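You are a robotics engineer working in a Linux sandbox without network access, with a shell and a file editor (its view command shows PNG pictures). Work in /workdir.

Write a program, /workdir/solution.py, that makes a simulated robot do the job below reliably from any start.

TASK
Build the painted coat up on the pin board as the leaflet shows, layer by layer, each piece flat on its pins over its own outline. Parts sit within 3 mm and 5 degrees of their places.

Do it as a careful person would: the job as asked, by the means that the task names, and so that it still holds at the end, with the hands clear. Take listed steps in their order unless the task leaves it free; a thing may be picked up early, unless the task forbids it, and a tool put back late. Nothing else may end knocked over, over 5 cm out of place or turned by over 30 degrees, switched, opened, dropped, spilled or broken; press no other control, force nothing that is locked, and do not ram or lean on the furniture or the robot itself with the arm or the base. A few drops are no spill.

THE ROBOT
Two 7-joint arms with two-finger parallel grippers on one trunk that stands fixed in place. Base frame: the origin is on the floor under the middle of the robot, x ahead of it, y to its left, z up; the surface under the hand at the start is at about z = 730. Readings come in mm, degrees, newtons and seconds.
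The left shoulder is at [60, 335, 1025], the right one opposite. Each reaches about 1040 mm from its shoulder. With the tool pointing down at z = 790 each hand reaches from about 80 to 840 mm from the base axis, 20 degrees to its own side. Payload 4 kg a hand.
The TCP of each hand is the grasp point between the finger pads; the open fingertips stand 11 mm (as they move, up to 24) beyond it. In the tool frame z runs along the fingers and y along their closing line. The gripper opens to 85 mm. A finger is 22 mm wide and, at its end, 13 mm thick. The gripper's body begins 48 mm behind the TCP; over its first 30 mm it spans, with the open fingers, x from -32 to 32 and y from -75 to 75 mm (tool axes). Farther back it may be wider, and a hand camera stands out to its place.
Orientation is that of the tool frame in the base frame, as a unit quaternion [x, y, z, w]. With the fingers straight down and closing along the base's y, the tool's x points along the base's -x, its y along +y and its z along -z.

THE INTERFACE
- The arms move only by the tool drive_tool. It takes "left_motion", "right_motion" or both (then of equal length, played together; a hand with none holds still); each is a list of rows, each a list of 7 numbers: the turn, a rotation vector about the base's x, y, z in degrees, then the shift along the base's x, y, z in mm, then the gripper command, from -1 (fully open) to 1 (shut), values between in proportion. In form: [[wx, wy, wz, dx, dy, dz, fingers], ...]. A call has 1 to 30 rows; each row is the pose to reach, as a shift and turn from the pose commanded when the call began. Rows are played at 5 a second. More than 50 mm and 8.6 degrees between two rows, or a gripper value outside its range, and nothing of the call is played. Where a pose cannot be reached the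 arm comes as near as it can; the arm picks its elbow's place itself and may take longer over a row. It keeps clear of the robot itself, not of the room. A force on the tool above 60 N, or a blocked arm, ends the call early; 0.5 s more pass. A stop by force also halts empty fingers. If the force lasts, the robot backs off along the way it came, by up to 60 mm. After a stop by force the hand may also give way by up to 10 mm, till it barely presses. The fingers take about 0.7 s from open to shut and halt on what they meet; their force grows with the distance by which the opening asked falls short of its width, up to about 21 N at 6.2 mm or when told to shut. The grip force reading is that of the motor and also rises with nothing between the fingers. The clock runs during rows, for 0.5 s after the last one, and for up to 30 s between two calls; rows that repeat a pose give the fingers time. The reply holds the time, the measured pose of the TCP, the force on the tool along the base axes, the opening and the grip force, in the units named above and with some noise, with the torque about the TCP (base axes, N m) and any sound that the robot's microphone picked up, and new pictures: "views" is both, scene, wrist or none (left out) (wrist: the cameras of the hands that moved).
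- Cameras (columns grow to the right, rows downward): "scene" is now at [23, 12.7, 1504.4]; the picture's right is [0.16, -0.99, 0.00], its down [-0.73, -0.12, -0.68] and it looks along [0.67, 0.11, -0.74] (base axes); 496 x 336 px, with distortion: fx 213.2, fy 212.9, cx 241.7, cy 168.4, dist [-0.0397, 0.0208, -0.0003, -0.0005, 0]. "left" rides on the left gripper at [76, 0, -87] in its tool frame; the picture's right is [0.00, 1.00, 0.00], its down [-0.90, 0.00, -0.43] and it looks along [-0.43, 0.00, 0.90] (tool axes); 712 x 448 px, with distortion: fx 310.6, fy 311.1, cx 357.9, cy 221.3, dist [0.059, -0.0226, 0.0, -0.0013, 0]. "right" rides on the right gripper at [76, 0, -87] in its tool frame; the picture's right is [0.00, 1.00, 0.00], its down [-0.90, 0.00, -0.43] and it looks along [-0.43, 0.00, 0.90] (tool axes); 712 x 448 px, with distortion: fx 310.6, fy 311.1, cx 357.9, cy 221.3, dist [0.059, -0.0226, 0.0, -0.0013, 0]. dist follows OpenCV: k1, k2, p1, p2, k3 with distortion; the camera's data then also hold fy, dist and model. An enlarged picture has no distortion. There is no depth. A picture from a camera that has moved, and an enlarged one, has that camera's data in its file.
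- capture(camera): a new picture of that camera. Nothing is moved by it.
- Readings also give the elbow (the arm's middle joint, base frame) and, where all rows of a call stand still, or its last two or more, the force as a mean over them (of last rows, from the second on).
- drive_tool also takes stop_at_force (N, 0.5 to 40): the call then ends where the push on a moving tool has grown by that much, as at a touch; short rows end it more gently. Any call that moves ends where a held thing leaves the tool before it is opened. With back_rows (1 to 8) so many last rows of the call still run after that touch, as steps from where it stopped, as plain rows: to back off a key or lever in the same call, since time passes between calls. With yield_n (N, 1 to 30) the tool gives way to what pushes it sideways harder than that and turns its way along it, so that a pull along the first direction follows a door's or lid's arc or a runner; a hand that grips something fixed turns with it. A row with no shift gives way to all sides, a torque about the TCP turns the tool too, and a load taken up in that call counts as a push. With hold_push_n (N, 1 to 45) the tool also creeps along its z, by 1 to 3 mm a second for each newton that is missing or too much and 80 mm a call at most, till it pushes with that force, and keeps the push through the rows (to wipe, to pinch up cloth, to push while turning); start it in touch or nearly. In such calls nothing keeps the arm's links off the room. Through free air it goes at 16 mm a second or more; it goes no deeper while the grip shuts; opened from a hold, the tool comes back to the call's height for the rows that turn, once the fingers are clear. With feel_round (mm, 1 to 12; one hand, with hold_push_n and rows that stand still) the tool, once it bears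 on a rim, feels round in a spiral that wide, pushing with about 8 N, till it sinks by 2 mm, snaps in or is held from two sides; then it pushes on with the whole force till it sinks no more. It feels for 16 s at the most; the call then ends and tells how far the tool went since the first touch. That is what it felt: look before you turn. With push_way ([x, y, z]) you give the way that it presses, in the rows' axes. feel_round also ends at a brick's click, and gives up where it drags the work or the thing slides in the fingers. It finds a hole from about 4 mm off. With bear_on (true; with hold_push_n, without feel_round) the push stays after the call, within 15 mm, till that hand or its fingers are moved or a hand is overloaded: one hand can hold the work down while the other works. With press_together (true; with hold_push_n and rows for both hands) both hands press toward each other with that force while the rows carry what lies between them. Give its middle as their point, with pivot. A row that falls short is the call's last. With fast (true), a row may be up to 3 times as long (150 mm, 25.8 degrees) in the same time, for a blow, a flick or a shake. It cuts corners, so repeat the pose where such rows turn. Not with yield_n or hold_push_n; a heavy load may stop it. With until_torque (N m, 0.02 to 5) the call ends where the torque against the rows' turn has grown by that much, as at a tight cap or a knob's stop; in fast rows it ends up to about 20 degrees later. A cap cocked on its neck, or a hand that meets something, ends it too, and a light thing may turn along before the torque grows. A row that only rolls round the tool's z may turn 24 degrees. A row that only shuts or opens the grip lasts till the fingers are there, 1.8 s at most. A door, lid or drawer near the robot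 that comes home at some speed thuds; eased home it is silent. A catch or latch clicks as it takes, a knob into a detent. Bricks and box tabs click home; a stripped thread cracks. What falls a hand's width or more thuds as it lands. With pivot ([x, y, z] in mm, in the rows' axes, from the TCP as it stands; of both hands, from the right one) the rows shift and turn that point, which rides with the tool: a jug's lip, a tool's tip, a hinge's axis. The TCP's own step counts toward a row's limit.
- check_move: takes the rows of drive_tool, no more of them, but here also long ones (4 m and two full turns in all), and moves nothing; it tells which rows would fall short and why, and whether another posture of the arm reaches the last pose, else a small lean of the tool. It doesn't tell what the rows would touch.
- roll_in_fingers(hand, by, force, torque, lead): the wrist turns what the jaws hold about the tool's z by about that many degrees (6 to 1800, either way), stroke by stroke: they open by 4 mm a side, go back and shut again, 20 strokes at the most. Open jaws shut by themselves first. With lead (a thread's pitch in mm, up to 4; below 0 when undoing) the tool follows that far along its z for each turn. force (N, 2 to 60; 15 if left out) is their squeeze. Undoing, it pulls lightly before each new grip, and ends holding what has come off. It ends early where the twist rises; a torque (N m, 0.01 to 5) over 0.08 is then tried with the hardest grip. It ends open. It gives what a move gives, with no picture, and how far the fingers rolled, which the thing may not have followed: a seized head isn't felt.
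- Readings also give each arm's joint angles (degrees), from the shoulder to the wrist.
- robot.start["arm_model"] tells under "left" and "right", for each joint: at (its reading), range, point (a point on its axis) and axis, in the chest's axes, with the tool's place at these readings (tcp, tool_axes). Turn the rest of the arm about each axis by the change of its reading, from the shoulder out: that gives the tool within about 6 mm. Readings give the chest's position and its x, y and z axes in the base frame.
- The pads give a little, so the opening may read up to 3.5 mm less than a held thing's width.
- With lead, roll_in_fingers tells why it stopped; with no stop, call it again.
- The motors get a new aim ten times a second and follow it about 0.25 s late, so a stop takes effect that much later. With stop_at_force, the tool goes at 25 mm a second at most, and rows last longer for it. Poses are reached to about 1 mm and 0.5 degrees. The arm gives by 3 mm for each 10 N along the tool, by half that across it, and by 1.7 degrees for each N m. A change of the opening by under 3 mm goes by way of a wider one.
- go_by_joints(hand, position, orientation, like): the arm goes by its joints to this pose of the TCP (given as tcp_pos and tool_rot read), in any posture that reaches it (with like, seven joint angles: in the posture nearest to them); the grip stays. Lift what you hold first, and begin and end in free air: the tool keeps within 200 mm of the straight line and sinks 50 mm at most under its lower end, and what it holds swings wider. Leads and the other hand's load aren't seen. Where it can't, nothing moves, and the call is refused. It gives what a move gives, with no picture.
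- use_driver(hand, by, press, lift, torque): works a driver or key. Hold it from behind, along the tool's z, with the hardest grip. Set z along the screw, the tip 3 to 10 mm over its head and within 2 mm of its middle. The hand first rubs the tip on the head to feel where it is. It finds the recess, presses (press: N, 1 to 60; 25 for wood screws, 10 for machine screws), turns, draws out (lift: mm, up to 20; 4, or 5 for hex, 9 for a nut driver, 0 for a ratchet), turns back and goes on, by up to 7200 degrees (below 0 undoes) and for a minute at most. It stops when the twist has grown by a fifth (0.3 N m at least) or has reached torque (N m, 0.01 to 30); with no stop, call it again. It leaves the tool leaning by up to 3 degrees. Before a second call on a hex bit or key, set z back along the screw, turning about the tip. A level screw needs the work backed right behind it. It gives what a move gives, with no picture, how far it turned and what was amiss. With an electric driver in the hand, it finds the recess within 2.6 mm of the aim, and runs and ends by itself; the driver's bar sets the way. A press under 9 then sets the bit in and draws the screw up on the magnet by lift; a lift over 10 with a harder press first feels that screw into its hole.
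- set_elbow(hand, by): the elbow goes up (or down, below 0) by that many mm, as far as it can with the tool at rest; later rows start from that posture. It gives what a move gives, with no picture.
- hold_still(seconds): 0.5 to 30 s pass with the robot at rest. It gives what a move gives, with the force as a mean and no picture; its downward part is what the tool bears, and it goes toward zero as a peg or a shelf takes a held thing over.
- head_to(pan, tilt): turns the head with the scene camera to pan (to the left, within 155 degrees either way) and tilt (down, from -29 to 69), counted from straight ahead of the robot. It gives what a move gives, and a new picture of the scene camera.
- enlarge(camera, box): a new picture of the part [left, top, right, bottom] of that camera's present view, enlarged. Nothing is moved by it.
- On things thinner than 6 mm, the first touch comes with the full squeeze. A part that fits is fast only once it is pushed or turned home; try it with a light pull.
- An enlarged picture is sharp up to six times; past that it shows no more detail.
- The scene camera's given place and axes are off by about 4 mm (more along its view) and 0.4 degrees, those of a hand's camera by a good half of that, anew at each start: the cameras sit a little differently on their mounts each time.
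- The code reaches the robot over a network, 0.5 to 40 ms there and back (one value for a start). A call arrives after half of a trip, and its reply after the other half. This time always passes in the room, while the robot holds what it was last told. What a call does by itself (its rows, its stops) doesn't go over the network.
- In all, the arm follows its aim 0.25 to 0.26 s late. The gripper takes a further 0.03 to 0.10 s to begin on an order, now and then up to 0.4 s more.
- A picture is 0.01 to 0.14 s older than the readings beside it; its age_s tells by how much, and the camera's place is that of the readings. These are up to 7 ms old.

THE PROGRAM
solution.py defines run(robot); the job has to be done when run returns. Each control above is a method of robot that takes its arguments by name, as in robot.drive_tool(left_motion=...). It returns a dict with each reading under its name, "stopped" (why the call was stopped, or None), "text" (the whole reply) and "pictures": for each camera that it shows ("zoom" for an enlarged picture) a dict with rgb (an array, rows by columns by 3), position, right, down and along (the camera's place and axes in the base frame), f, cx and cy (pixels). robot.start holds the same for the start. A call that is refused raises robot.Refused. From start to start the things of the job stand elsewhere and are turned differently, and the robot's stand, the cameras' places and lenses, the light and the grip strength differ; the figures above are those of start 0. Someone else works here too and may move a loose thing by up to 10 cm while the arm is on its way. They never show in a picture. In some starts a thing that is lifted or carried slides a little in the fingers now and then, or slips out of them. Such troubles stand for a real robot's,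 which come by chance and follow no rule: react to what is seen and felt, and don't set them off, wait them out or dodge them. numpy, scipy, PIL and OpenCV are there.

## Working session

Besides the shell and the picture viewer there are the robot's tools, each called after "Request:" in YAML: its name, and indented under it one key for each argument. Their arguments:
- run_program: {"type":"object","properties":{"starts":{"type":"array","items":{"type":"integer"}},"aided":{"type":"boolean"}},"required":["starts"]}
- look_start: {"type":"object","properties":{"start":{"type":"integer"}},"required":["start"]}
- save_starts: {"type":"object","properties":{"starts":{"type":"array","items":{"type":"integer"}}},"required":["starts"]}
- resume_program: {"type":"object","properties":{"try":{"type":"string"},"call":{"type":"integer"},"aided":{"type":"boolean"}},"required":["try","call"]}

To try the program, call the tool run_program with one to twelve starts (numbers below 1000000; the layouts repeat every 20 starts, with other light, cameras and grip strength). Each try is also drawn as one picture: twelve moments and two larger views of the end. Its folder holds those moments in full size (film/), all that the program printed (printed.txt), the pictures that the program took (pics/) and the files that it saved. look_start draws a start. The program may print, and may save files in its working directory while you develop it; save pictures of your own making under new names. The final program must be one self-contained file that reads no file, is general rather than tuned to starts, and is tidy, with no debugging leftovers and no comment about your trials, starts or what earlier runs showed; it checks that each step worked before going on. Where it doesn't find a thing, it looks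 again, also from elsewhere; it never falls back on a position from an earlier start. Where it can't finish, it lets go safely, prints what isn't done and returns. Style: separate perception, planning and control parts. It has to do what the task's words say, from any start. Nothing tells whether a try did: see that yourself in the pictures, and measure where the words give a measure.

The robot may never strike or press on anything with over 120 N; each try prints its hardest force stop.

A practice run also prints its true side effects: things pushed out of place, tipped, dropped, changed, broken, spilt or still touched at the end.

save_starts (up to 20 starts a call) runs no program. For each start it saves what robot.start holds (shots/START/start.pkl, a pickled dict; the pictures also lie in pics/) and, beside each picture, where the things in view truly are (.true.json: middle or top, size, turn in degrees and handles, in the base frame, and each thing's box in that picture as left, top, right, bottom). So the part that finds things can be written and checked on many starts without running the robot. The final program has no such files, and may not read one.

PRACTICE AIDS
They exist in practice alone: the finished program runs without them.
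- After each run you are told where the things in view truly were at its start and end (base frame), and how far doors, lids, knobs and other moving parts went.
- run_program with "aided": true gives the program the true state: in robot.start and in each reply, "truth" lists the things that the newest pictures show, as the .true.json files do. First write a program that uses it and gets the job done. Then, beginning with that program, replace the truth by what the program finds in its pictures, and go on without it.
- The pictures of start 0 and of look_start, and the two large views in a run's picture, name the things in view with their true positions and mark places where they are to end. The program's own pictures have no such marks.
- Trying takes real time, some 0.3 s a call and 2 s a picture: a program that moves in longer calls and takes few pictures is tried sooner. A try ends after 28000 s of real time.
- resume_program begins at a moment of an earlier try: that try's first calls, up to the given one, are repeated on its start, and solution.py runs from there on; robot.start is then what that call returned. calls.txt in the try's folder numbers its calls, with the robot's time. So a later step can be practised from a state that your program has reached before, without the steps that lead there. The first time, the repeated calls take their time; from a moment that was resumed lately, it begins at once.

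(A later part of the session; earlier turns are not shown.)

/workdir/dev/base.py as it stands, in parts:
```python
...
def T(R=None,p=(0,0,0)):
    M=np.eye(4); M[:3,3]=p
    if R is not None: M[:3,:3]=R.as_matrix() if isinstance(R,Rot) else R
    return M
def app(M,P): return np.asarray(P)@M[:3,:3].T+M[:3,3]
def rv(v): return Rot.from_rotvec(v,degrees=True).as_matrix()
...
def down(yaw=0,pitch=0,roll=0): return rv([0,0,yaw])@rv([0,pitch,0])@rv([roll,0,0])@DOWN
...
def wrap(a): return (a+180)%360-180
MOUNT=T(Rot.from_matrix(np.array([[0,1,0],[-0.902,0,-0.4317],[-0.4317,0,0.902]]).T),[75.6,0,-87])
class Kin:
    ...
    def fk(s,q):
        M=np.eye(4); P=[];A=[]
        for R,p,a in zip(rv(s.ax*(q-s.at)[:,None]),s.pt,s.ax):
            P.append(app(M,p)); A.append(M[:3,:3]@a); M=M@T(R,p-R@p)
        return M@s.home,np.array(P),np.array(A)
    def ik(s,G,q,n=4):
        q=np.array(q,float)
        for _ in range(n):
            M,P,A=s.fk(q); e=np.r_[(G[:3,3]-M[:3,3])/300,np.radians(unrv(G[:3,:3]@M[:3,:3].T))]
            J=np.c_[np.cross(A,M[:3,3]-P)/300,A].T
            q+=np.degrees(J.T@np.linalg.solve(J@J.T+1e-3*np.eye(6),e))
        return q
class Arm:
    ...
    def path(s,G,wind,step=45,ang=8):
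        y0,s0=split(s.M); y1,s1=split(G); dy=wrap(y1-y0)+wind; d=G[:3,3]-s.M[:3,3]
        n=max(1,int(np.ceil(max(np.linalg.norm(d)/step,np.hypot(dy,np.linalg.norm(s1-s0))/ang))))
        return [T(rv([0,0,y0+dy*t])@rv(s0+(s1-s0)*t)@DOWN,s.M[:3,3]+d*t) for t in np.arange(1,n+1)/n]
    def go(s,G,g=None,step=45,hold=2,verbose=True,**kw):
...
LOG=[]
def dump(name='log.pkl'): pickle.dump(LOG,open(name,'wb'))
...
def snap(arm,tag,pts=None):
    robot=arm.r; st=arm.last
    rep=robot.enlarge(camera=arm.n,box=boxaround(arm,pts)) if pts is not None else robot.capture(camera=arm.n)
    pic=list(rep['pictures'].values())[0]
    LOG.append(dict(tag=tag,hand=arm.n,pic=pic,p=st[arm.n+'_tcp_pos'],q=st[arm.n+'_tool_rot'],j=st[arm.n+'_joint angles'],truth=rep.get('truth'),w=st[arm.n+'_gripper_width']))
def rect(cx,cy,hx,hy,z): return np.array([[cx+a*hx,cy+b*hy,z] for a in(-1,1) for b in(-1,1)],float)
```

View /workdir/dev/a.png

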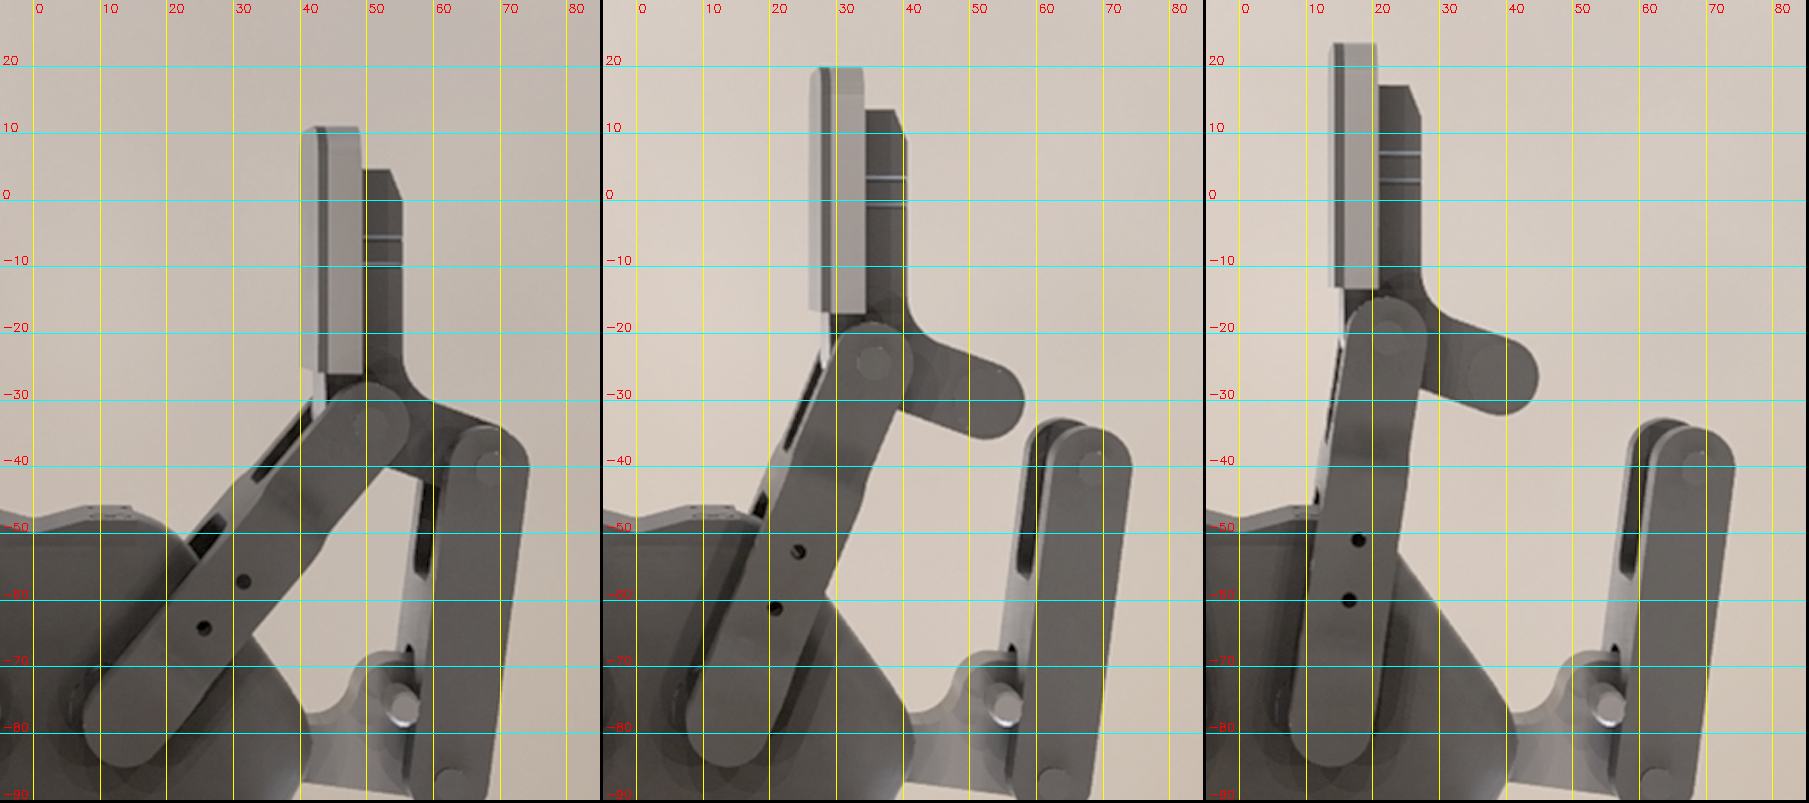

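View /workdir/dev/b.png

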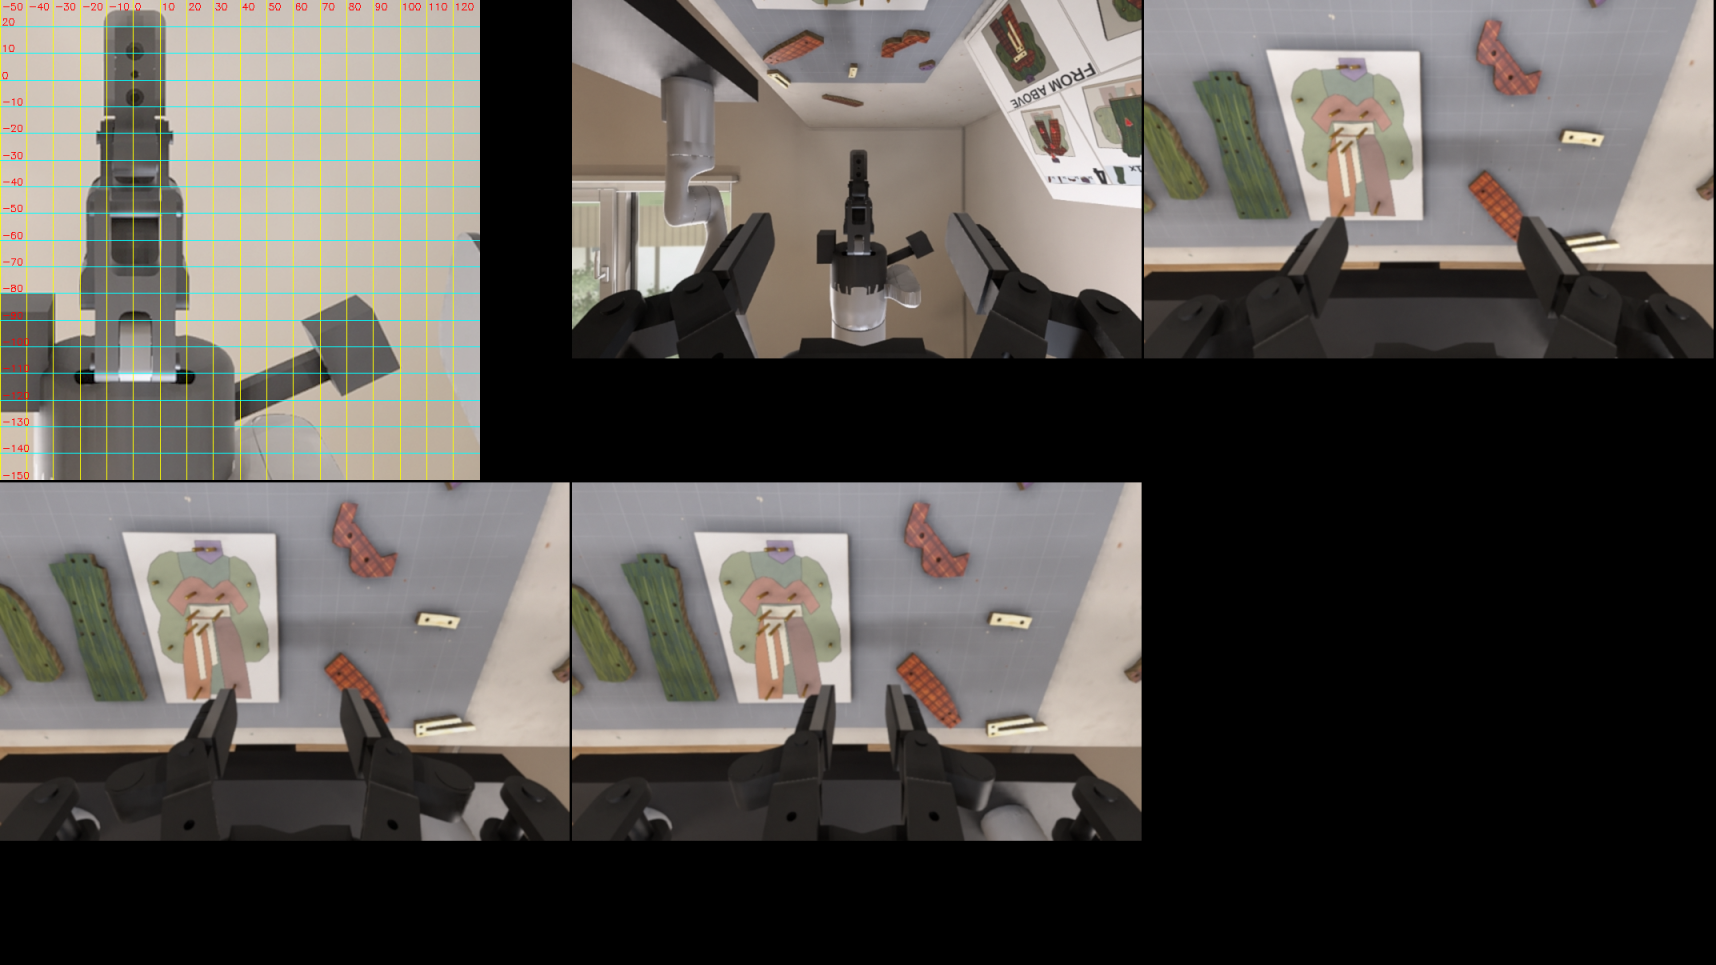

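```bash
cd /workdir/dev; df -h /workdir | tail -1; ls ../runs/006_start10/pics | head -8; du -sh ../runs/*; cat base.py > ../solution.py; cat >> ../solution.py <<'E'
def reach_ok(A,G):
    q=A.q
    for M in A.path(G,0,60,25): q=A.kin.ik(M,q,2)
    q=A.kin.ik(G,q,6); return np.linalg.norm(A.kin.fk(q)[0][:3,3]-G[:3,3])<1 and q[3]>25
def run(robot):
    L=Arm(robot,'left'); R=Arm(robot,'right')
    park={L:T(down(60 if L.q[6]>0 else -60),[280,520,1020]),R:T(down(-60 if R.q[6]>0 else 60),[280,-520,1020])}
    L.go(park[L]); R.go(park[R])
    rep=robot.head_to(pan=0,tilt=55); pic=rep['pictures']['scene']; LOG.append(dict(tag='scene',pic=pic,truth=rep['truth']))
    tr={t['name']:t for t in rep['truth']}
    B=np.array(tr['pin board']['centre'])*[1,1,0]+[0,0,750]
    C=np.array([pic['right'],pic['down'],pic['along']])
    for k in (-1,0,1):
        q=(rect(B[0]+10,B[1]+k*345,250,175,742)-pic['position'])@C.T; uv=q[:,:2]/q[:,2:]*pic['f']+[pic['cx'],pic['cy']]
        lo=np.maximum(uv.min(0),0); hi=np.minimum(uv.max(0),[496,336])
        r=robot.enlarge(camera='scene',box=[int(lo[0]),int(lo[1]),int(hi[0]),int(hi[1])]); LOG.append(dict(tag='tile',pic=r['pictures']['zoom'],truth=r['truth']))
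    for A,s in ((L,1),(R,-1)):
        az=lambda p:np.degrees(np.arctan2(p[1]-335*s,p[0]-60))
        for (yaw,pitch) in [(60,0),(140,22),(220,22),(300,0)][::1 if (A.q[6]>0)==(A is L) else -1]:
            Rm=rv([0,0,az(B)])@rv([0,-pitch,0])@down(yaw)
            d=Rm@MOUNT[:3,:3]@[0,-.14,.99]; c=B-d*245
            A.go(T(Rm,c-Rm@MOUNT[:3,3])); snap(A,'board',rect(B[0],B[1],105,78,750))
        for n in list(tr):
            t=tr[n]
            if t['size'][2]!=9 or (('olive' in n)!=(A is L)): continue
            c=np.array(t['centre'])+[0,0,4.5]; sx,sy=t['size'][:2]
            yaw=t['yaw']+(90 if (sy>sx or 'bodice' in n) else 90)
            yaws=sorted((wrap(yaw),wrap(yaw+180)),key=lambda a:abs(wrap(a-az(c)-180)))
            far=c[0]>B[0]+110
            if far: yaws=sorted(yaws,key=lambda a:abs(wrap(a)))
            yaw=yaws[0]
            for lean in (0,10,20,30):
                Rm=rv([0,0,az(c)])@rv([0,-lean,0])@down(yaw-az(c)); d=Rm@MOUNT[:3,:3]@[0,-.2,.98]; G=T(Rm,c-d*260-Rm@MOUNT[:3,3])
                if reach_ok(A,G): break
            A.go(G); snap(A,'wide '+n)
            for u in LOG[-1]['truth']: tr[u['name']]=u
            t=tr[n]; c=np.array(t['centre'])+[0,0,4.5]; P=T(rv([0,0,t['yaw']]),c)
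            snap(A,'A '+n,app(P,rect(0,0,sx/2+5,sy/2+5,0)))
            G=T(down(yaw),c+[0,0,60])
            if reach_ok(A,G):
                A.go(G); snap(A,'B '+n,app(P,rect(0,0,sx/2+5,sy/2+5,0)))
        A.go(T(A.M[:3,:3],[A.M[0,3]-40,A.M[1,3],900])); A.go(park[A])
    for e in LOG: e['pic']=dict(e['pic'],rgb=cv2.imencode('.png',e['pic']['rgb'])[1])
    dump()
E
```

```text
/dev/vda        252G  1.7G   80G   2% /
000_left.json
000_left.png
000_right.json
000_right.png
000_scene.json
000_scene.png
070_zoom.json
070_zoom.png
1.1M	../runs/002_start1
16M	../runs/003_start0
50M	../runs/004_start10
107M	../runs/005_start10
16M	../runs/006_start10
```

Request:
run_program:
  starts: [23,37]
  aided: true

```text
start 23: the program crashed; ended at 7 s after 3 calls; force stops 0; side effects: none; picture: runs/007_start23/film.png
truly, at the start (base frame, mm): left olive sleeve middle [549.0, 335.0, 742.0], turned 35.0 degrees; right olive sleeve middle [570.0, 207.0, 742.0], turned -90.0 degrees; olive underlayer middle [639.0, 136.0, 742.0], turned 89.0 degrees; chestnut checked skirt panel middle [530.0, -155.0, 742.0], turned -90.0 degrees; brown checked skirt panel middle [461.0, -336.0, 742.0], turned -14.0 degrees; chestnut bodice middle [689.0, -349.0, 742.0], turned 162.0 degrees; violet collar middle [703.0, -265.0, 742.0], turned -19.0 degrees; cream belt ties middle [557.0, -391.0, 740.0], turned 14.0 degrees; cream belt middle [739.0, -141.0, 742.0], turned 102.0 degrees; pin board middle [580.0, -20.0, 763.0], turned -90.0 degrees; coat work mat middle [590.0, -20.0, 734.0], turned -90.0 degrees
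truly, at the end (base frame, mm): left olive sleeve middle [549.0, 335.0, 742.0], turned 35.0 degrees; right olive sleeve middle [570.0, 207.0, 742.0], turned -90.0 degrees; olive underlayer middle [639.0, 136.0, 742.0], turned 89.0 degrees; chestnut checked skirt panel middle [530.0, -155.0, 742.0], turned -90.0 degrees; brown checked skirt panel middle [461.0, -336.0, 742.0], turned -14.0 degrees; chestnut bodice middle [689.0, -349.0, 742.0], turned 162.0 degrees; violet collar middle [703.0, -265.0, 742.0], turned -19.0 degrees; cream belt ties middle [557.0, -391.0, 740.0], turned 14.0 degrees; cream belt middle [739.0, -141.0, 742.0], turned 102.0 degrees
left [ 280.  520. 1020.] err [ 1.   0.  -0.7] [-0.16  0.04 -0.25] q [-55.4   0.4 -14.4 111.4   0.   68.3 161.2] pred [-58.   0. -17. 111.   0.  68. 161.] [55.4, 336.6, 1447.9]
right [ 280. -520. 1020.] err [ 0.2  2.1 -0.4] [ 0.1  -0.06  0.16] q [-99.    2.  -58.9 110.7   1.8  68.3 159.5] pred [-104.    3.  -65.  110.    3.   68.  158.] [52.5, -340.0, 1443.8]
Traceback (most recent call last):
  File "solution.py", line 88, in run
    B=np.array(tr['pin board']['centre'])*[1,1,0]+[0,0,750]
               ~~^^^^^^^^^^^^^
KeyError: 'pin board'

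start 37: the program crashed; ended at 7 s after 3 calls; force stops 0; side effects: none; picture: runs/007_start37/film.png
truly, at the start (base frame, mm): left olive sleeve middle [402.0, 338.0, 741.0], turned -39.0 degrees; right olive sleeve middle [370.0, 207.0, 742.0], turned -90.0 degrees; olive underlayer middle [370.0, 121.0, 742.0], turned -90.0 degrees; chestnut checked skirt panel middle [429.0, -160.0, 742.0], turned -76.0 degrees; brown checked skirt panel middle [330.0, -232.0, 742.0], turned -90.0 degrees; chestnut bodice middle [419.0, -350.0, 742.0], turned 106.0 degrees; violet collar middle [437.0, -249.0, 742.0], turned 21.0 degrees; cream belt ties middle [242.0, -341.0, 742.0], turned 158.0 degrees; cream belt middle [499.0, -383.0, 737.0], turned 9.0 degrees; pin board middle [380.0, -20.0, 763.0], turned -90.0 degrees; coat work mat middle [390.0, -20.0, 734.0], turned -90.0 degrees; coat leaflet middle [706.0, -105.0, 863.0], turned -97.0 degrees
truly, at the end (base frame, mm): left olive sleeve middle [402.0, 338.0, 741.0], turned -39.0 degrees; right olive sleeve middle [370.0, 207.0, 742.0], turned -90.0 degrees; olive underlayer middle [370.0, 121.0, 742.0], turned -90.0 degrees; chestnut checked skirt panel middle [429.0, -160.0, 742.0], turned -76.0 degrees; brown checked skirt panel middle [330.0, -232.0, 742.0], turned -90.0 degrees; chestnut bodice middle [419.0, -350.0, 742.0], turned 106.0 degrees; violet collar middle [437.0, -249.0, 742.0], turned 21.0 degrees; cream belt ties middle [242.0, -341.0, 742.0], turned 158.0 degrees; cream belt middle [499.0, -383.0, 737.0], turned 9.0 degrees
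left [ 280.  520. 1020.] err [ 1.7  0.2 -0.2] [-0.14 -0.21 -0.25] q [-50.2   0.2  -9.1 111.5  -0.2  68.2 161.5] pred [-52.   0. -11. 112.   0.  68. 161.] [55.9, 333.7, 1445.1]
right [ 280. -520. 1020.] err [-1.8 -0.6 -0.7] [-0.06  0.1   0.1 ] q [ 22.   -3.6  61.3 113.6   3.5  68.2 -82. ] pred [ 23.  -4.  62. 113.   3.  68. -82.] [43.5, -345.0, 1442.2]
Traceback (most recent call last):
  File "solution.py", line 88, in run
    B=np.array(tr['pin board']['centre'])*[1,1,0]+[0,0,750]
               ~~^^^^^^^^^^^^^
KeyError: 'pin board'
```

View /workdir/runs/007_start23/film.png

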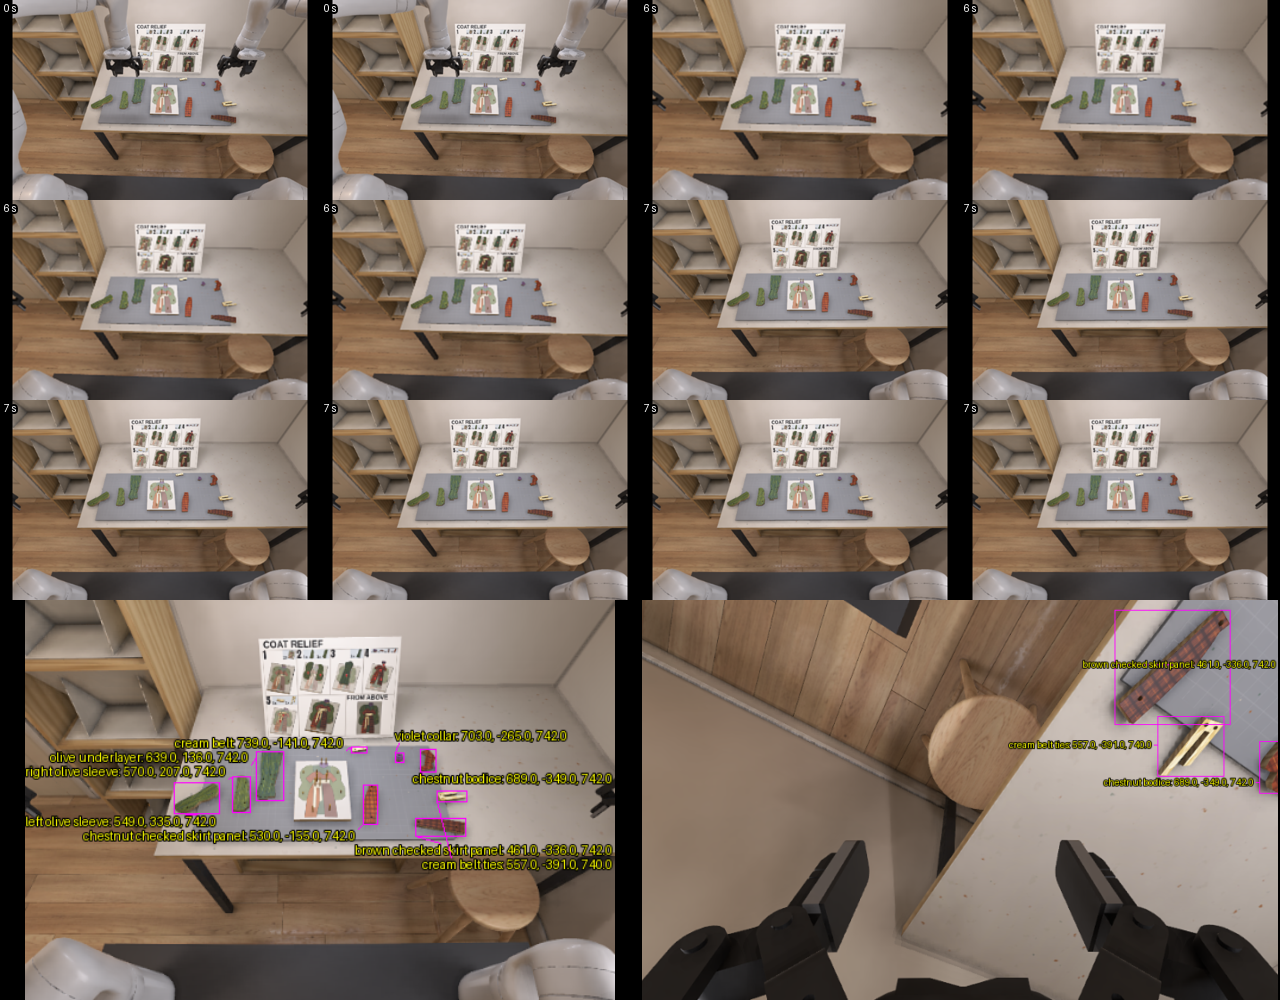

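```bash
cd /workdir/runs/007_start23; ls pics; cat calls.txt | cut -c1-200; cat pics/*scene.json | tr -d ' \n' | cut -c1-900; echo; cat ../../shots/3/pics/*scene.true.json | tr -d ' \n' | grep -o '"name":"[a-z]*"'
```

```text
000_left.json
000_left.png
000_right.json
000_right.png
000_scene.json
000_scene.png
004_scene.json
004_scene.png
1 3.0 s drive_tool
2 5.6 s drive_tool
3 6.6 s head_to
{"position":[18.1,2.3,1496.0],"right":[0.0304,-0.9995,0.0],"down":[-0.8061,-0.0245,-0.5912],"along":[0.591,0.0179,-0.8065],"f":270.5,"cx":241.7,"cy":168.4,"fy":270.2,"dist":[-0.0397,0.0208,-0.0003,-0.0005,0],"model":"radial","age_s":0.03}{"position":[16.8,-0.0,1494.3],"right":[-0.0001,-1.0,0.0],"down":[-0.82,0.0001,-0.5724],"along":[0.5724,-0.0001,-0.82],"f":270.5,"cx":241.7,"cy":168.4,"fy":270.2,"dist":[-0.0397,0.0208,-0.0003,-0.0005,0],"model":"radial","age_s":0.025}

"name":"leftolivesleeve"
"name":"rightolivesleeve"
"name":"oliveunderlayer"
"name":"chestnutcheckedskirtpanel"
"name":"browncheckedskirtpanel"
"name":"chestnutbodice"
"name":"violetcollar"
"name":"creambeltties"
"name":"creambelt"
"name":"pinboard"
"name":"coatworkmat"
```

```bash
cd /workdir; sed -i "s/tr={t\['name'\]:t for t in rep\['truth'\]}/tr={t['name']:t for t in robot.start['truth']+rep['truth']}; LOG[-1]['truth']=list(tr.values())/" solution.py; sed -i 's/^def run(robot):/def run(robot):\n    Arm.go.__defaults__=(None,45,2,False)/' solution.py; grep -n "tr={" solution.py
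```

```text
88:    tr={t['name']:t for t in robot.start['truth']+rep['truth']}; LOG[-1]['truth']=list(tr.values())
```

Request:
run_program:
  starts: [23,37]
  aided: true

```text
start 23: the program ran to its end; ended at 92 s after 73 calls; force stops 0; side effects: none; picture: runs/008_start23/film.png
truly, at the start (base frame, mm): left olive sleeve middle [549.0, 335.0, 742.0], turned 35.0 degrees; right olive sleeve middle [570.0, 207.0, 742.0], turned -90.0 degrees; olive underlayer middle [639.0, 136.0, 742.0], turned 89.0 degrees; chestnut checked skirt panel middle [530.0, -155.0, 742.0], turned -90.0 degrees; brown checked skirt panel middle [461.0, -336.0, 742.0], turned -14.0 degrees; chestnut bodice middle [689.0, -349.0, 742.0], turned 162.0 degrees; violet collar middle [703.0, -265.0, 742.0], turned -19.0 degrees; cream belt ties middle [557.0, -391.0, 740.0], turned 14.0 degrees; cream belt middle [739.0, -141.0, 742.0], turned 102.0 degrees; pin board middle [580.0, -20.0, 763.0], turned -90.0 degrees; coat work mat middle [590.0, -20.0, 734.0], turned -90.0 degrees
truly, at the end (base frame, mm): left olive sleeve middle [549.0, 335.0, 742.0], turned 35.0 degrees; right olive sleeve middle [570.0, 207.0, 742.0], turned -90.0 degrees; olive underlayer middle [639.0, 136.0, 742.0], turned 89.0 degrees; chestnut checked skirt panel middle [530.0, -155.0, 742.0], turned -90.0 degrees; brown checked skirt panel middle [461.0, -336.0, 742.0], turned -14.0 degrees; chestnut bodice middle [689.0, -349.0, 742.0], turned 162.0 degrees; violet collar middle [703.0, -265.0, 742.0], turned -19.0 degrees; cream belt ties middle [557.0, -391.0, 740.0], turned 14.0 degrees; cream belt middle [739.0, -141.0, 742.0], turned 102.0 degrees

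start 37: the program ran to its end; ended at 90 s after 72 calls; force stops 0; side effects: none; picture: runs/008_start37/film.png
truly, at the start (base frame, mm): left olive sleeve middle [402.0, 338.0, 741.0], turned -39.0 degrees; right olive sleeve middle [370.0, 207.0, 742.0], turned -90.0 degrees; olive underlayer middle [370.0, 121.0, 742.0], turned -90.0 degrees; chestnut checked skirt panel middle [429.0, -160.0, 742.0], turned -76.0 degrees; brown checked skirt panel middle [330.0, -232.0, 742.0], turned -90.0 degrees; chestnut bodice middle [419.0, -350.0, 742.0], turned 106.0 degrees; violet collar middle [437.0, -249.0, 742.0], turned 21.0 degrees; cream belt ties middle [242.0, -341.0, 742.0], turned 158.0 degrees; cream belt middle [499.0, -383.0, 737.0], turned 9.0 degrees; pin board middle [380.0, -20.0, 763.0], turned -90.0 degrees; coat work mat middle [390.0, -20.0, 734.0], turned -90.0 degrees; coat leaflet middle [706.0, -105.0, 863.0], turned -97.0 degrees
truly, at the end (base frame, mm): left olive sleeve middle [402.0, 338.0, 741.0], turned -39.0 degrees; right olive sleeve middle [370.0, 207.0, 742.0], turned -90.0 degrees; olive underlayer middle [370.0, 121.0, 742.0], turned -90.0 degrees; chestnut checked skirt panel middle [429.0, -160.0, 742.0], turned -76.0 degrees; brown checked skirt panel middle [330.0, -232.0, 742.0], turned -90.0 degrees; chestnut bodice middle [419.0, -350.0, 742.0], turned 106.0 degrees; violet collar middle [437.0, -249.0, 742.0], turned 21.0 degrees; cream belt ties middle [242.0, -341.0, 742.0], turned 158.0 degrees; cream belt middle [499.0, -383.0, 737.0], turned 9.0 degrees
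stopped None ['right hand out of reach, approached as far as the arm can: row 2 (row 2: joint 4 at its end (1 is at the shoulder); short by 22.0 mm and 0.0 degrees)']
```

Request:
run_program:
  starts: [20,21,22,24,25,26,27,28,29]
  aided: true

```text
start 20: the program ran to its end; ended at 87 s after 72 calls; force stops 0; side effects: none; picture: runs/009_start20/film.png
truly, at the start (base frame, mm): left olive sleeve middle [457.0, 379.0, 742.0], turned -45.0 degrees; right olive sleeve middle [520.0, 257.0, 742.0], turned -90.0 degrees; olive underlayer middle [520.0, 171.0, 742.0], turned -90.0 degrees; chestnut checked skirt panel middle [525.0, -90.0, 742.0], turned -91.0 degrees; brown checked skirt panel middle [624.0, -335.0, 741.0], turned 160.0 degrees; chestnut bodice middle [435.0, -359.0, 734.0], turned 162.0 degrees; violet collar middle [383.0, 17.0, 742.0], turned 77.0 degrees; cream belt ties middle [647.0, -103.0, 742.0], turned -40.0 degrees; cream belt middle [693.0, -181.0, 742.0], turned -86.0 degrees; pin board middle [530.0, 30.0, 763.0], turned -90.0 degrees; coat work mat middle [540.0, 30.0, 734.0], turned -90.0 degrees
truly, at the end (base frame, mm): left olive sleeve middle [457.0, 379.0, 742.0], turned -45.0 degrees; right olive sleeve middle [520.0, 257.0, 742.0], turned -90.0 degrees; olive underlayer middle [520.0, 171.0, 742.0], turned -90.0 degrees; chestnut checked skirt panel middle [525.0, -90.0, 742.0], turned -91.0 degrees; brown checked skirt panel middle [624.0, -335.0, 741.0], turned 160.0 degrees; chestnut bodice middle [435.0, -359.0, 734.0], turned 162.0 degrees; violet collar middle [383.0, 17.0, 742.0], turned 77.0 degrees; cream belt ties middle [647.0, -103.0, 742.0], turned -40.0 degrees;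 cream belt middle [693.0, -181.0, 742.0], turned -86.0 degrees

start 21: the program ran to its end; ended at 96 s after 73 calls; force stops 0; side effects: none; picture: runs/009_start21/film.png
truly, at the start (base frame, mm): left olive sleeve middle [503.0, 370.0, 734.0], turned -93.0 degrees; right olive sleeve middle [400.0, 241.0, 742.0], turned -163.0 degrees; olive underlayer middle [470.0, 121.0, 742.0], turned -90.0 degrees; chestnut checked skirt panel middle [430.0, -155.0, 742.0], turned -90.0 degrees; brown checked skirt panel middle [412.0, -315.0, 742.0], turned -175.0 degrees; chestnut bodice middle [549.0, -170.0, 742.0], turned -94.0 degrees; violet collar middle [643.0, -343.0, 742.0], turned 77.0 degrees; cream belt ties middle [473.0, -405.0, 739.0], turned 9.0 degrees; cream belt middle [536.0, -343.0, 742.0], turned -36.0 degrees; pin board middle [480.0, -20.0, 763.0], turned -90.0 degrees; coat work mat middle [490.0, -20.0, 734.0], turned -90.0 degrees; coat leaflet middle [780.0, 22.0, 863.0], turned -88.0 degrees
truly, at the end (base frame, mm): left olive sleeve middle [503.0, 370.0, 734.0], turned -93.0 degrees; right olive sleeve middle [400.0, 241.0, 742.0], turned -163.0 degrees; olive underlayer middle [470.0, 121.0, 742.0], turned -90.0 degrees; chestnut checked skirt panel middle [426.0, -222.0, 742.0], turned -82.0 degrees; brown checked skirt panel middle [412.0, -315.0, 742.0], turned -175.0 degrees; chestnut bodice middle [549.0, -170.0, 742.0], turned -94.0 degrees; violet collar middle [643.0, -343.0, 742.0], turned 77.0 degrees; cream belt ties middle [473.0, -405.0, 739.0], turned 9.0 degrees; cream belt middle [536.0, -343.0, 742.0], turned -36.0 degrees

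start 22: the program ran to its end; ended at 94 s after 74 calls; force stops 0; side effects: none; picture: runs/009_start22/film.png
truly, at the start (base frame, mm): left olive sleeve middle [413.0, 327.0, 742.0], turned -70.0 degrees; right olive sleeve middle [481.0, 470.0, 738.0], turned 67.0 degrees; olive underlayer middle [429.0, 218.0, 742.0], turned 81.0 degrees; chestnut checked skirt panel middle [484.0, -215.0, 742.0], turned -86.0 degrees; brown checked skirt panel middle [430.0, -132.0, 742.0], turned -90.0 degrees; chestnut bodice middle [624.0, -130.0, 742.0], turned -80.0 degrees; violet collar middle [342.0, -264.0, 742.0], turned 167.0 degrees; cream belt ties middle [425.0, -344.0, 734.0], turned -5.0 degrees; cream belt middle [508.0, -309.0, 734.0], turned -174.0 degrees; pin board middle [480.0, 80.0, 763.0], turned -90.0 degrees; coat work mat middle [490.0, 80.0, 734.0], turned -90.0 degrees; coat leaflet middle [795.0, 54.0, 863.0], turned -88.0 degrees
truly, at the end (base frame, mm): left olive sleeve middle [413.0, 327.0, 742.0], turned -70.0 degrees; right olive sleeve middle [481.0, 470.0, 738.0], turned 67.0 degrees; olive underlayer middle [429.0, 218.0, 742.0], turned 81.0 degrees; chestnut checked skirt panel middle [484.0, -215.0, 742.0], turned -86.0 degrees; brown checked skirt panel middle [430.0, -132.0, 742.0], turned -90.0 degrees; chestnut bodice middle [624.0, -130.0, 742.0], turned -80.0 degrees; violet collar middle [342.0, -264.0, 742.0], turned 167.0 degrees; cream belt ties middle [425.0, -344.0, 734.0], turned -5.0 degrees; cream belt middle [508.0, -309.0, 734.0], turned -174.0 degrees

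start 24: the program ran to its end; ended at 83 s after 71 calls; force stops 0; side effects: none; picture: runs/009_start24/film.png
truly, at the start (base frame, mm): left olive sleeve middle [431.0, 219.0, 742.0], turned 39.0 degrees; right olive sleeve middle [420.0, 107.0, 742.0], turned -90.0 degrees; olive underlayer middle [420.0, 21.0, 742.0], turned -90.0 degrees; chestnut checked skirt panel middle [380.0, -255.0, 742.0], turned -90.0 degrees; brown checked skirt panel middle [380.0, -332.0, 742.0], turned -90.0 degrees; chestnut bodice middle [472.0, -499.0, 739.0], turned 93.0 degrees; violet collar middle [436.0, -416.0, 742.0], turned -171.0 degrees; cream belt ties middle [544.0, -266.0, 742.0], turned 146.0 degrees; cream belt middle [597.0, -406.0, 742.0], turned 121.0 degrees; pin board middle [430.0, -120.0, 763.0], turned -90.0 degrees; coat work mat middle [440.0, -120.0, 734.0], turned -90.0 degrees; coat leaflet middle [760.0, -129.0, 863.0], turned -92.0 degrees
truly, at the end (base frame, mm): left olive sleeve middle [431.0, 219.0, 742.0], turned 39.0 degrees; right olive sleeve middle [420.0, 107.0, 742.0], turned -90.0 degrees; olive underlayer middle [420.0, 21.0, 742.0], turned -90.0 degrees; chestnut checked skirt panel middle [380.0, -255.0, 742.0], turned -90.0 degrees; brown checked skirt panel middle [380.0, -332.0, 742.0], turned -90.0 degrees; chestnut bodice middle [472.0, -499.0, 739.0], turned 93.0 degrees; violet collar middle [436.0, -416.0, 742.0], turned -171.0 degrees; cream belt ties middle [544.0, -266.0, 742.0], turned 146.0 degrees; cream belt middle [597.0, -406.0, 742.0], turned 121.0 degrees

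start 25: the program ran to its end; ended at 84 s after 71 calls; force stops 0; side effects: none; picture: runs/009_start25/film.png
truly, at the start (base frame, mm): left olive sleeve middle [367.0, 399.0, 741.0], turned 23.0 degrees; right olive sleeve middle [523.0, 285.0, 742.0], turned 56.0 degrees; olive underlayer middle [420.0, 171.0, 742.0], turned -90.0 degrees; chestnut checked skirt panel middle [401.0, -86.0, 742.0], turned -91.0 degrees; brown checked skirt panel middle [291.0, -326.0, 742.0], turned -174.0 degrees; chestnut bodice middle [525.0, -230.0, 742.0], turned -90.0 degrees; violet collar middle [471.0, -216.0, 742.0], turned -103.0 degrees; cream belt ties middle [436.0, -301.0, 742.0], turned 80.0 degrees; cream belt middle [616.0, -266.0, 741.0], turned -41.0 degrees; pin board middle [430.0, 30.0, 763.0], turned -90.0 degrees; coat leaflet middle [759.0, 71.0, 863.0], turned -88.0 degrees; coat work mat middle [440.0, 30.0, 734.0], turned -90.0 degrees
truly, at the end (base frame, mm): left olive sleeve middle [367.0, 399.0, 741.0], turned 23.0 degrees; right olive sleeve middle [523.0, 285.0, 742.0], turned 56.0 degrees; olive underlayer middle [420.0, 171.0, 742.0], turned -90.0 degrees; chestnut checked skirt panel middle [401.0, -86.0, 742.0], turned -91.0 degrees; brown checked skirt panel middle [291.0, -326.0, 742.0], turned -174.0 degrees; chestnut bodice middle [525.0, -230.0, 742.0], turned -90.0 degrees; violet collar middle [471.0, -216.0, 742.0], turned -103.0 degrees; cream belt ties middle [436.0, -301.0, 742.0], turned 80.0 degrees; cream belt middle [616.0, -266.0, 741.0], turned -41.0 degrees

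start 26: the program ran to its end; ended at 88 s after 72 calls; force stops 0; side effects: none; picture: runs/009_start26/film.png
truly, at the start (base frame, mm): left olive sleeve middle [392.0, 426.0, 742.0], turned 144.0 degrees; right olive sleeve middle [537.0, 342.0, 742.0], turned -104.0 degrees; olive underlayer middle [507.0, 231.0, 742.0], turned 94.0 degrees; chestnut checked skirt panel middle [380.0, -55.0, 742.0], turned -90.0 degrees; brown checked skirt panel middle [380.0, -132.0, 742.0], turned -90.0 degrees; chestnut bodice middle [609.0, -203.0, 742.0], turned 7.0 degrees; violet collar middle [544.0, -264.0, 742.0], turned 31.0 degrees; cream belt ties middle [437.0, -261.0, 742.0], turned -113.0 degrees; cream belt middle [576.0, 1.0, 742.0], turned 119.0 degrees; pin board middle [430.0, 80.0, 763.0], turned -90.0 degrees; coat work mat middle [440.0, 80.0, 734.0], turned -90.0 degrees; coat leaflet middle [763.0, 68.0, 863.0], turned -81.0 degrees
truly, at the end (base frame, mm): left olive sleeve middle [392.0, 426.0, 742.0], turned 144.0 degrees; right olive sleeve middle [537.0, 342.0, 742.0], turned -104.0 degrees; olive underlayer middle [507.0, 231.0, 742.0], turned 94.0 degrees; chestnut checked skirt panel middle [380.0, -55.0, 742.0], turned -90.0 degrees; brown checked skirt panel middle [380.0, -132.0, 742.0], turned -90.0 degrees; chestnut bodice middle [609.0, -203.0, 742.0], turned 7.0 degrees; violet collar middle [544.0, -264.0, 742.0], turned 31.0 degrees; cream belt ties middle [437.0, -261.0, 742.0], turned -113.0 degrees; cream belt middle [576.0, 1.0, 742.0], turned 119.0 degrees

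start 27: the program ran to its end; ended at 82 s after 71 calls; force stops 0; side effects: none; picture: runs/009_start27/film.png
truly, at the start (base frame, mm): left olive sleeve middle [455.0, 336.0, 742.0], turned -32.0 degrees; right olive sleeve middle [430.0, 204.0, 742.0], turned 94.0 degrees; olive underlayer middle [470.0, 121.0, 742.0], turned -90.0 degrees; chestnut checked skirt panel middle [461.0, -213.0, 742.0], turned 103.0 degrees; brown checked skirt panel middle [442.0, -292.0, 742.0], turned 93.0 degrees; chestnut bodice middle [670.0, -287.0, 741.0], turned -151.0 degrees; violet collar middle [330.0, -71.0, 742.0], turned -61.0 degrees; cream belt ties middle [516.0, -435.0, 734.0], turned 116.0 degrees; cream belt middle [337.0, -303.0, 742.0], turned -68.0 degrees; pin board middle [480.0, -20.0, 763.0], turned -90.0 degrees; coat work mat middle [490.0, -20.0, 734.0], turned -90.0 degrees; coat leaflet middle [789.0, 18.0, 863.0], turned -88.0 degrees
truly, at the end (base frame, mm): left olive sleeve middle [455.0, 336.0, 742.0], turned -32.0 degrees; right olive sleeve middle [430.0, 204.0, 742.0], turned 94.0 degrees; olive underlayer middle [470.0, 121.0, 742.0], turned -90.0 degrees; chestnut checked skirt panel middle [461.0, -213.0, 742.0], turned 103.0 degrees; brown checked skirt panel middle [442.0, -292.0, 742.0], turned 93.0 degrees; chestnut bodice middle [670.0, -287.0, 741.0], turned -151.0 degrees; violet collar middle [330.0, -71.0, 742.0], turned -61.0 degrees; cream belt ties middle [516.0, -435.0, 734.0], turned 116.0 degrees; cream belt middle [337.0, -303.0, 742.0], turned -68.0 degrees

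start 28: the program ran to its end; ended at 95 s after 74 calls; force stops 0; side effects: none; picture: runs/009_start28/film.png
truly, at the start (base frame, mm): left olive sleeve middle [415.0, 232.0, 742.0], turned 11.0 degrees; right olive sleeve middle [420.0, 107.0, 742.0], turned -90.0 degrees; olive underlayer middle [420.0, 21.0, 742.0], turned -90.0 degrees; chestnut checked skirt panel middle [469.0, -295.0, 742.0], turned -120.0 degrees; brown checked skirt panel middle [563.0, -416.0, 742.0], turned 68.0 degrees; chestnut bodice middle [579.0, -197.0, 742.0], turned -90.0 degrees; violet collar middle [373.0, -346.0, 742.0], turned -106.0 degrees; cream belt ties middle [362.0, -477.0, 741.0], turned -41.0 degrees; cream belt middle [329.0, -254.0, 742.0], turned -68.0 degrees; pin board middle [430.0, -120.0, 763.0], turned -90.0 degrees; coat work mat middle [440.0, -120.0, 734.0], turned -90.0 degrees; coat leaflet middle [749.0, -124.0, 863.0], turned -98.0 degrees
truly, at the end (base frame, mm): left olive sleeve middle [415.0, 232.0, 742.0], turned 11.0 degrees; right olive sleeve middle [420.0, 107.0, 742.0], turned -90.0 degrees; olive underlayer middle [420.0, 21.0, 742.0], turned -90.0 degrees; chestnut checked skirt panel middle [469.0, -295.0, 742.0], turned -120.0 degrees; brown checked skirt panel middle [563.0, -416.0, 742.0], turned 68.0 degrees; chestnut bodice middle [579.0, -197.0, 742.0], turned -90.0 degrees; violet collar middle [410.0, -415.0, 742.0], turned -95.0 degrees; cream belt ties middle [362.0, -477.0, 741.0], turned -41.0 degrees; cream belt middle [329.0, -254.0, 742.0], turned -68.0 degrees

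start 29: the program ran to its end; ended at 87 s after 72 calls; force stops 0; side effects: none; picture: runs/009_start29/film.png
truly, at the start (base frame, mm): left olive sleeve middle [331.0, 455.0, 740.0], turned -54.0 degrees; right olive sleeve middle [370.0, 307.0, 742.0], turned -90.0 degrees; olive underlayer middle [370.0, 221.0, 742.0], turned -90.0 degrees; chestnut checked skirt panel middle [330.0, -55.0, 742.0], turned -90.0 degrees; brown checked skirt panel middle [330.0, -132.0, 742.0], turned -90.0 degrees; chestnut bodice middle [545.0, -182.0, 742.0], turned 16.0 degrees; violet collar middle [504.0, -87.0, 742.0], turned -114.0 degrees; cream belt ties middle [462.0, -324.0, 734.0], turned -155.0 degrees; cream belt middle [353.0, -264.0, 742.0], turned -35.0 degrees; coat leaflet middle [709.0, 165.0, 863.0], turned -98.0 degrees; pin board middle [380.0, 80.0, 763.0], turned -90.0 degrees; coat work mat middle [390.0, 80.0, 734.0], turned -90.0 degrees
truly, at the end (base frame, mm): left olive sleeve middle [331.0, 455.0, 740.0], turned -54.0 degrees; right olive sleeve middle [370.0, 307.0, 742.0], turned -90.0 degrees; olive underlayer middle [370.0, 221.0, 742.0], turned -90.0 degrees; chestnut checked skirt panel middle [330.0, -55.0, 742.0], turned -90.0 degrees; brown checked skirt panel middle [330.0, -132.0, 742.0], turned -90.0 degrees; chestnut bodice middle [545.0, -182.0, 742.0], turned 16.0 degrees; violet collar middle [504.0, -87.0, 742.0], turned -114.0 degrees; cream belt ties middle [462.0, -324.0, 734.0], turned -155.0 degrees; cream belt middle [353.0, -264.0, 742.0], turned -35.0 degrees
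```

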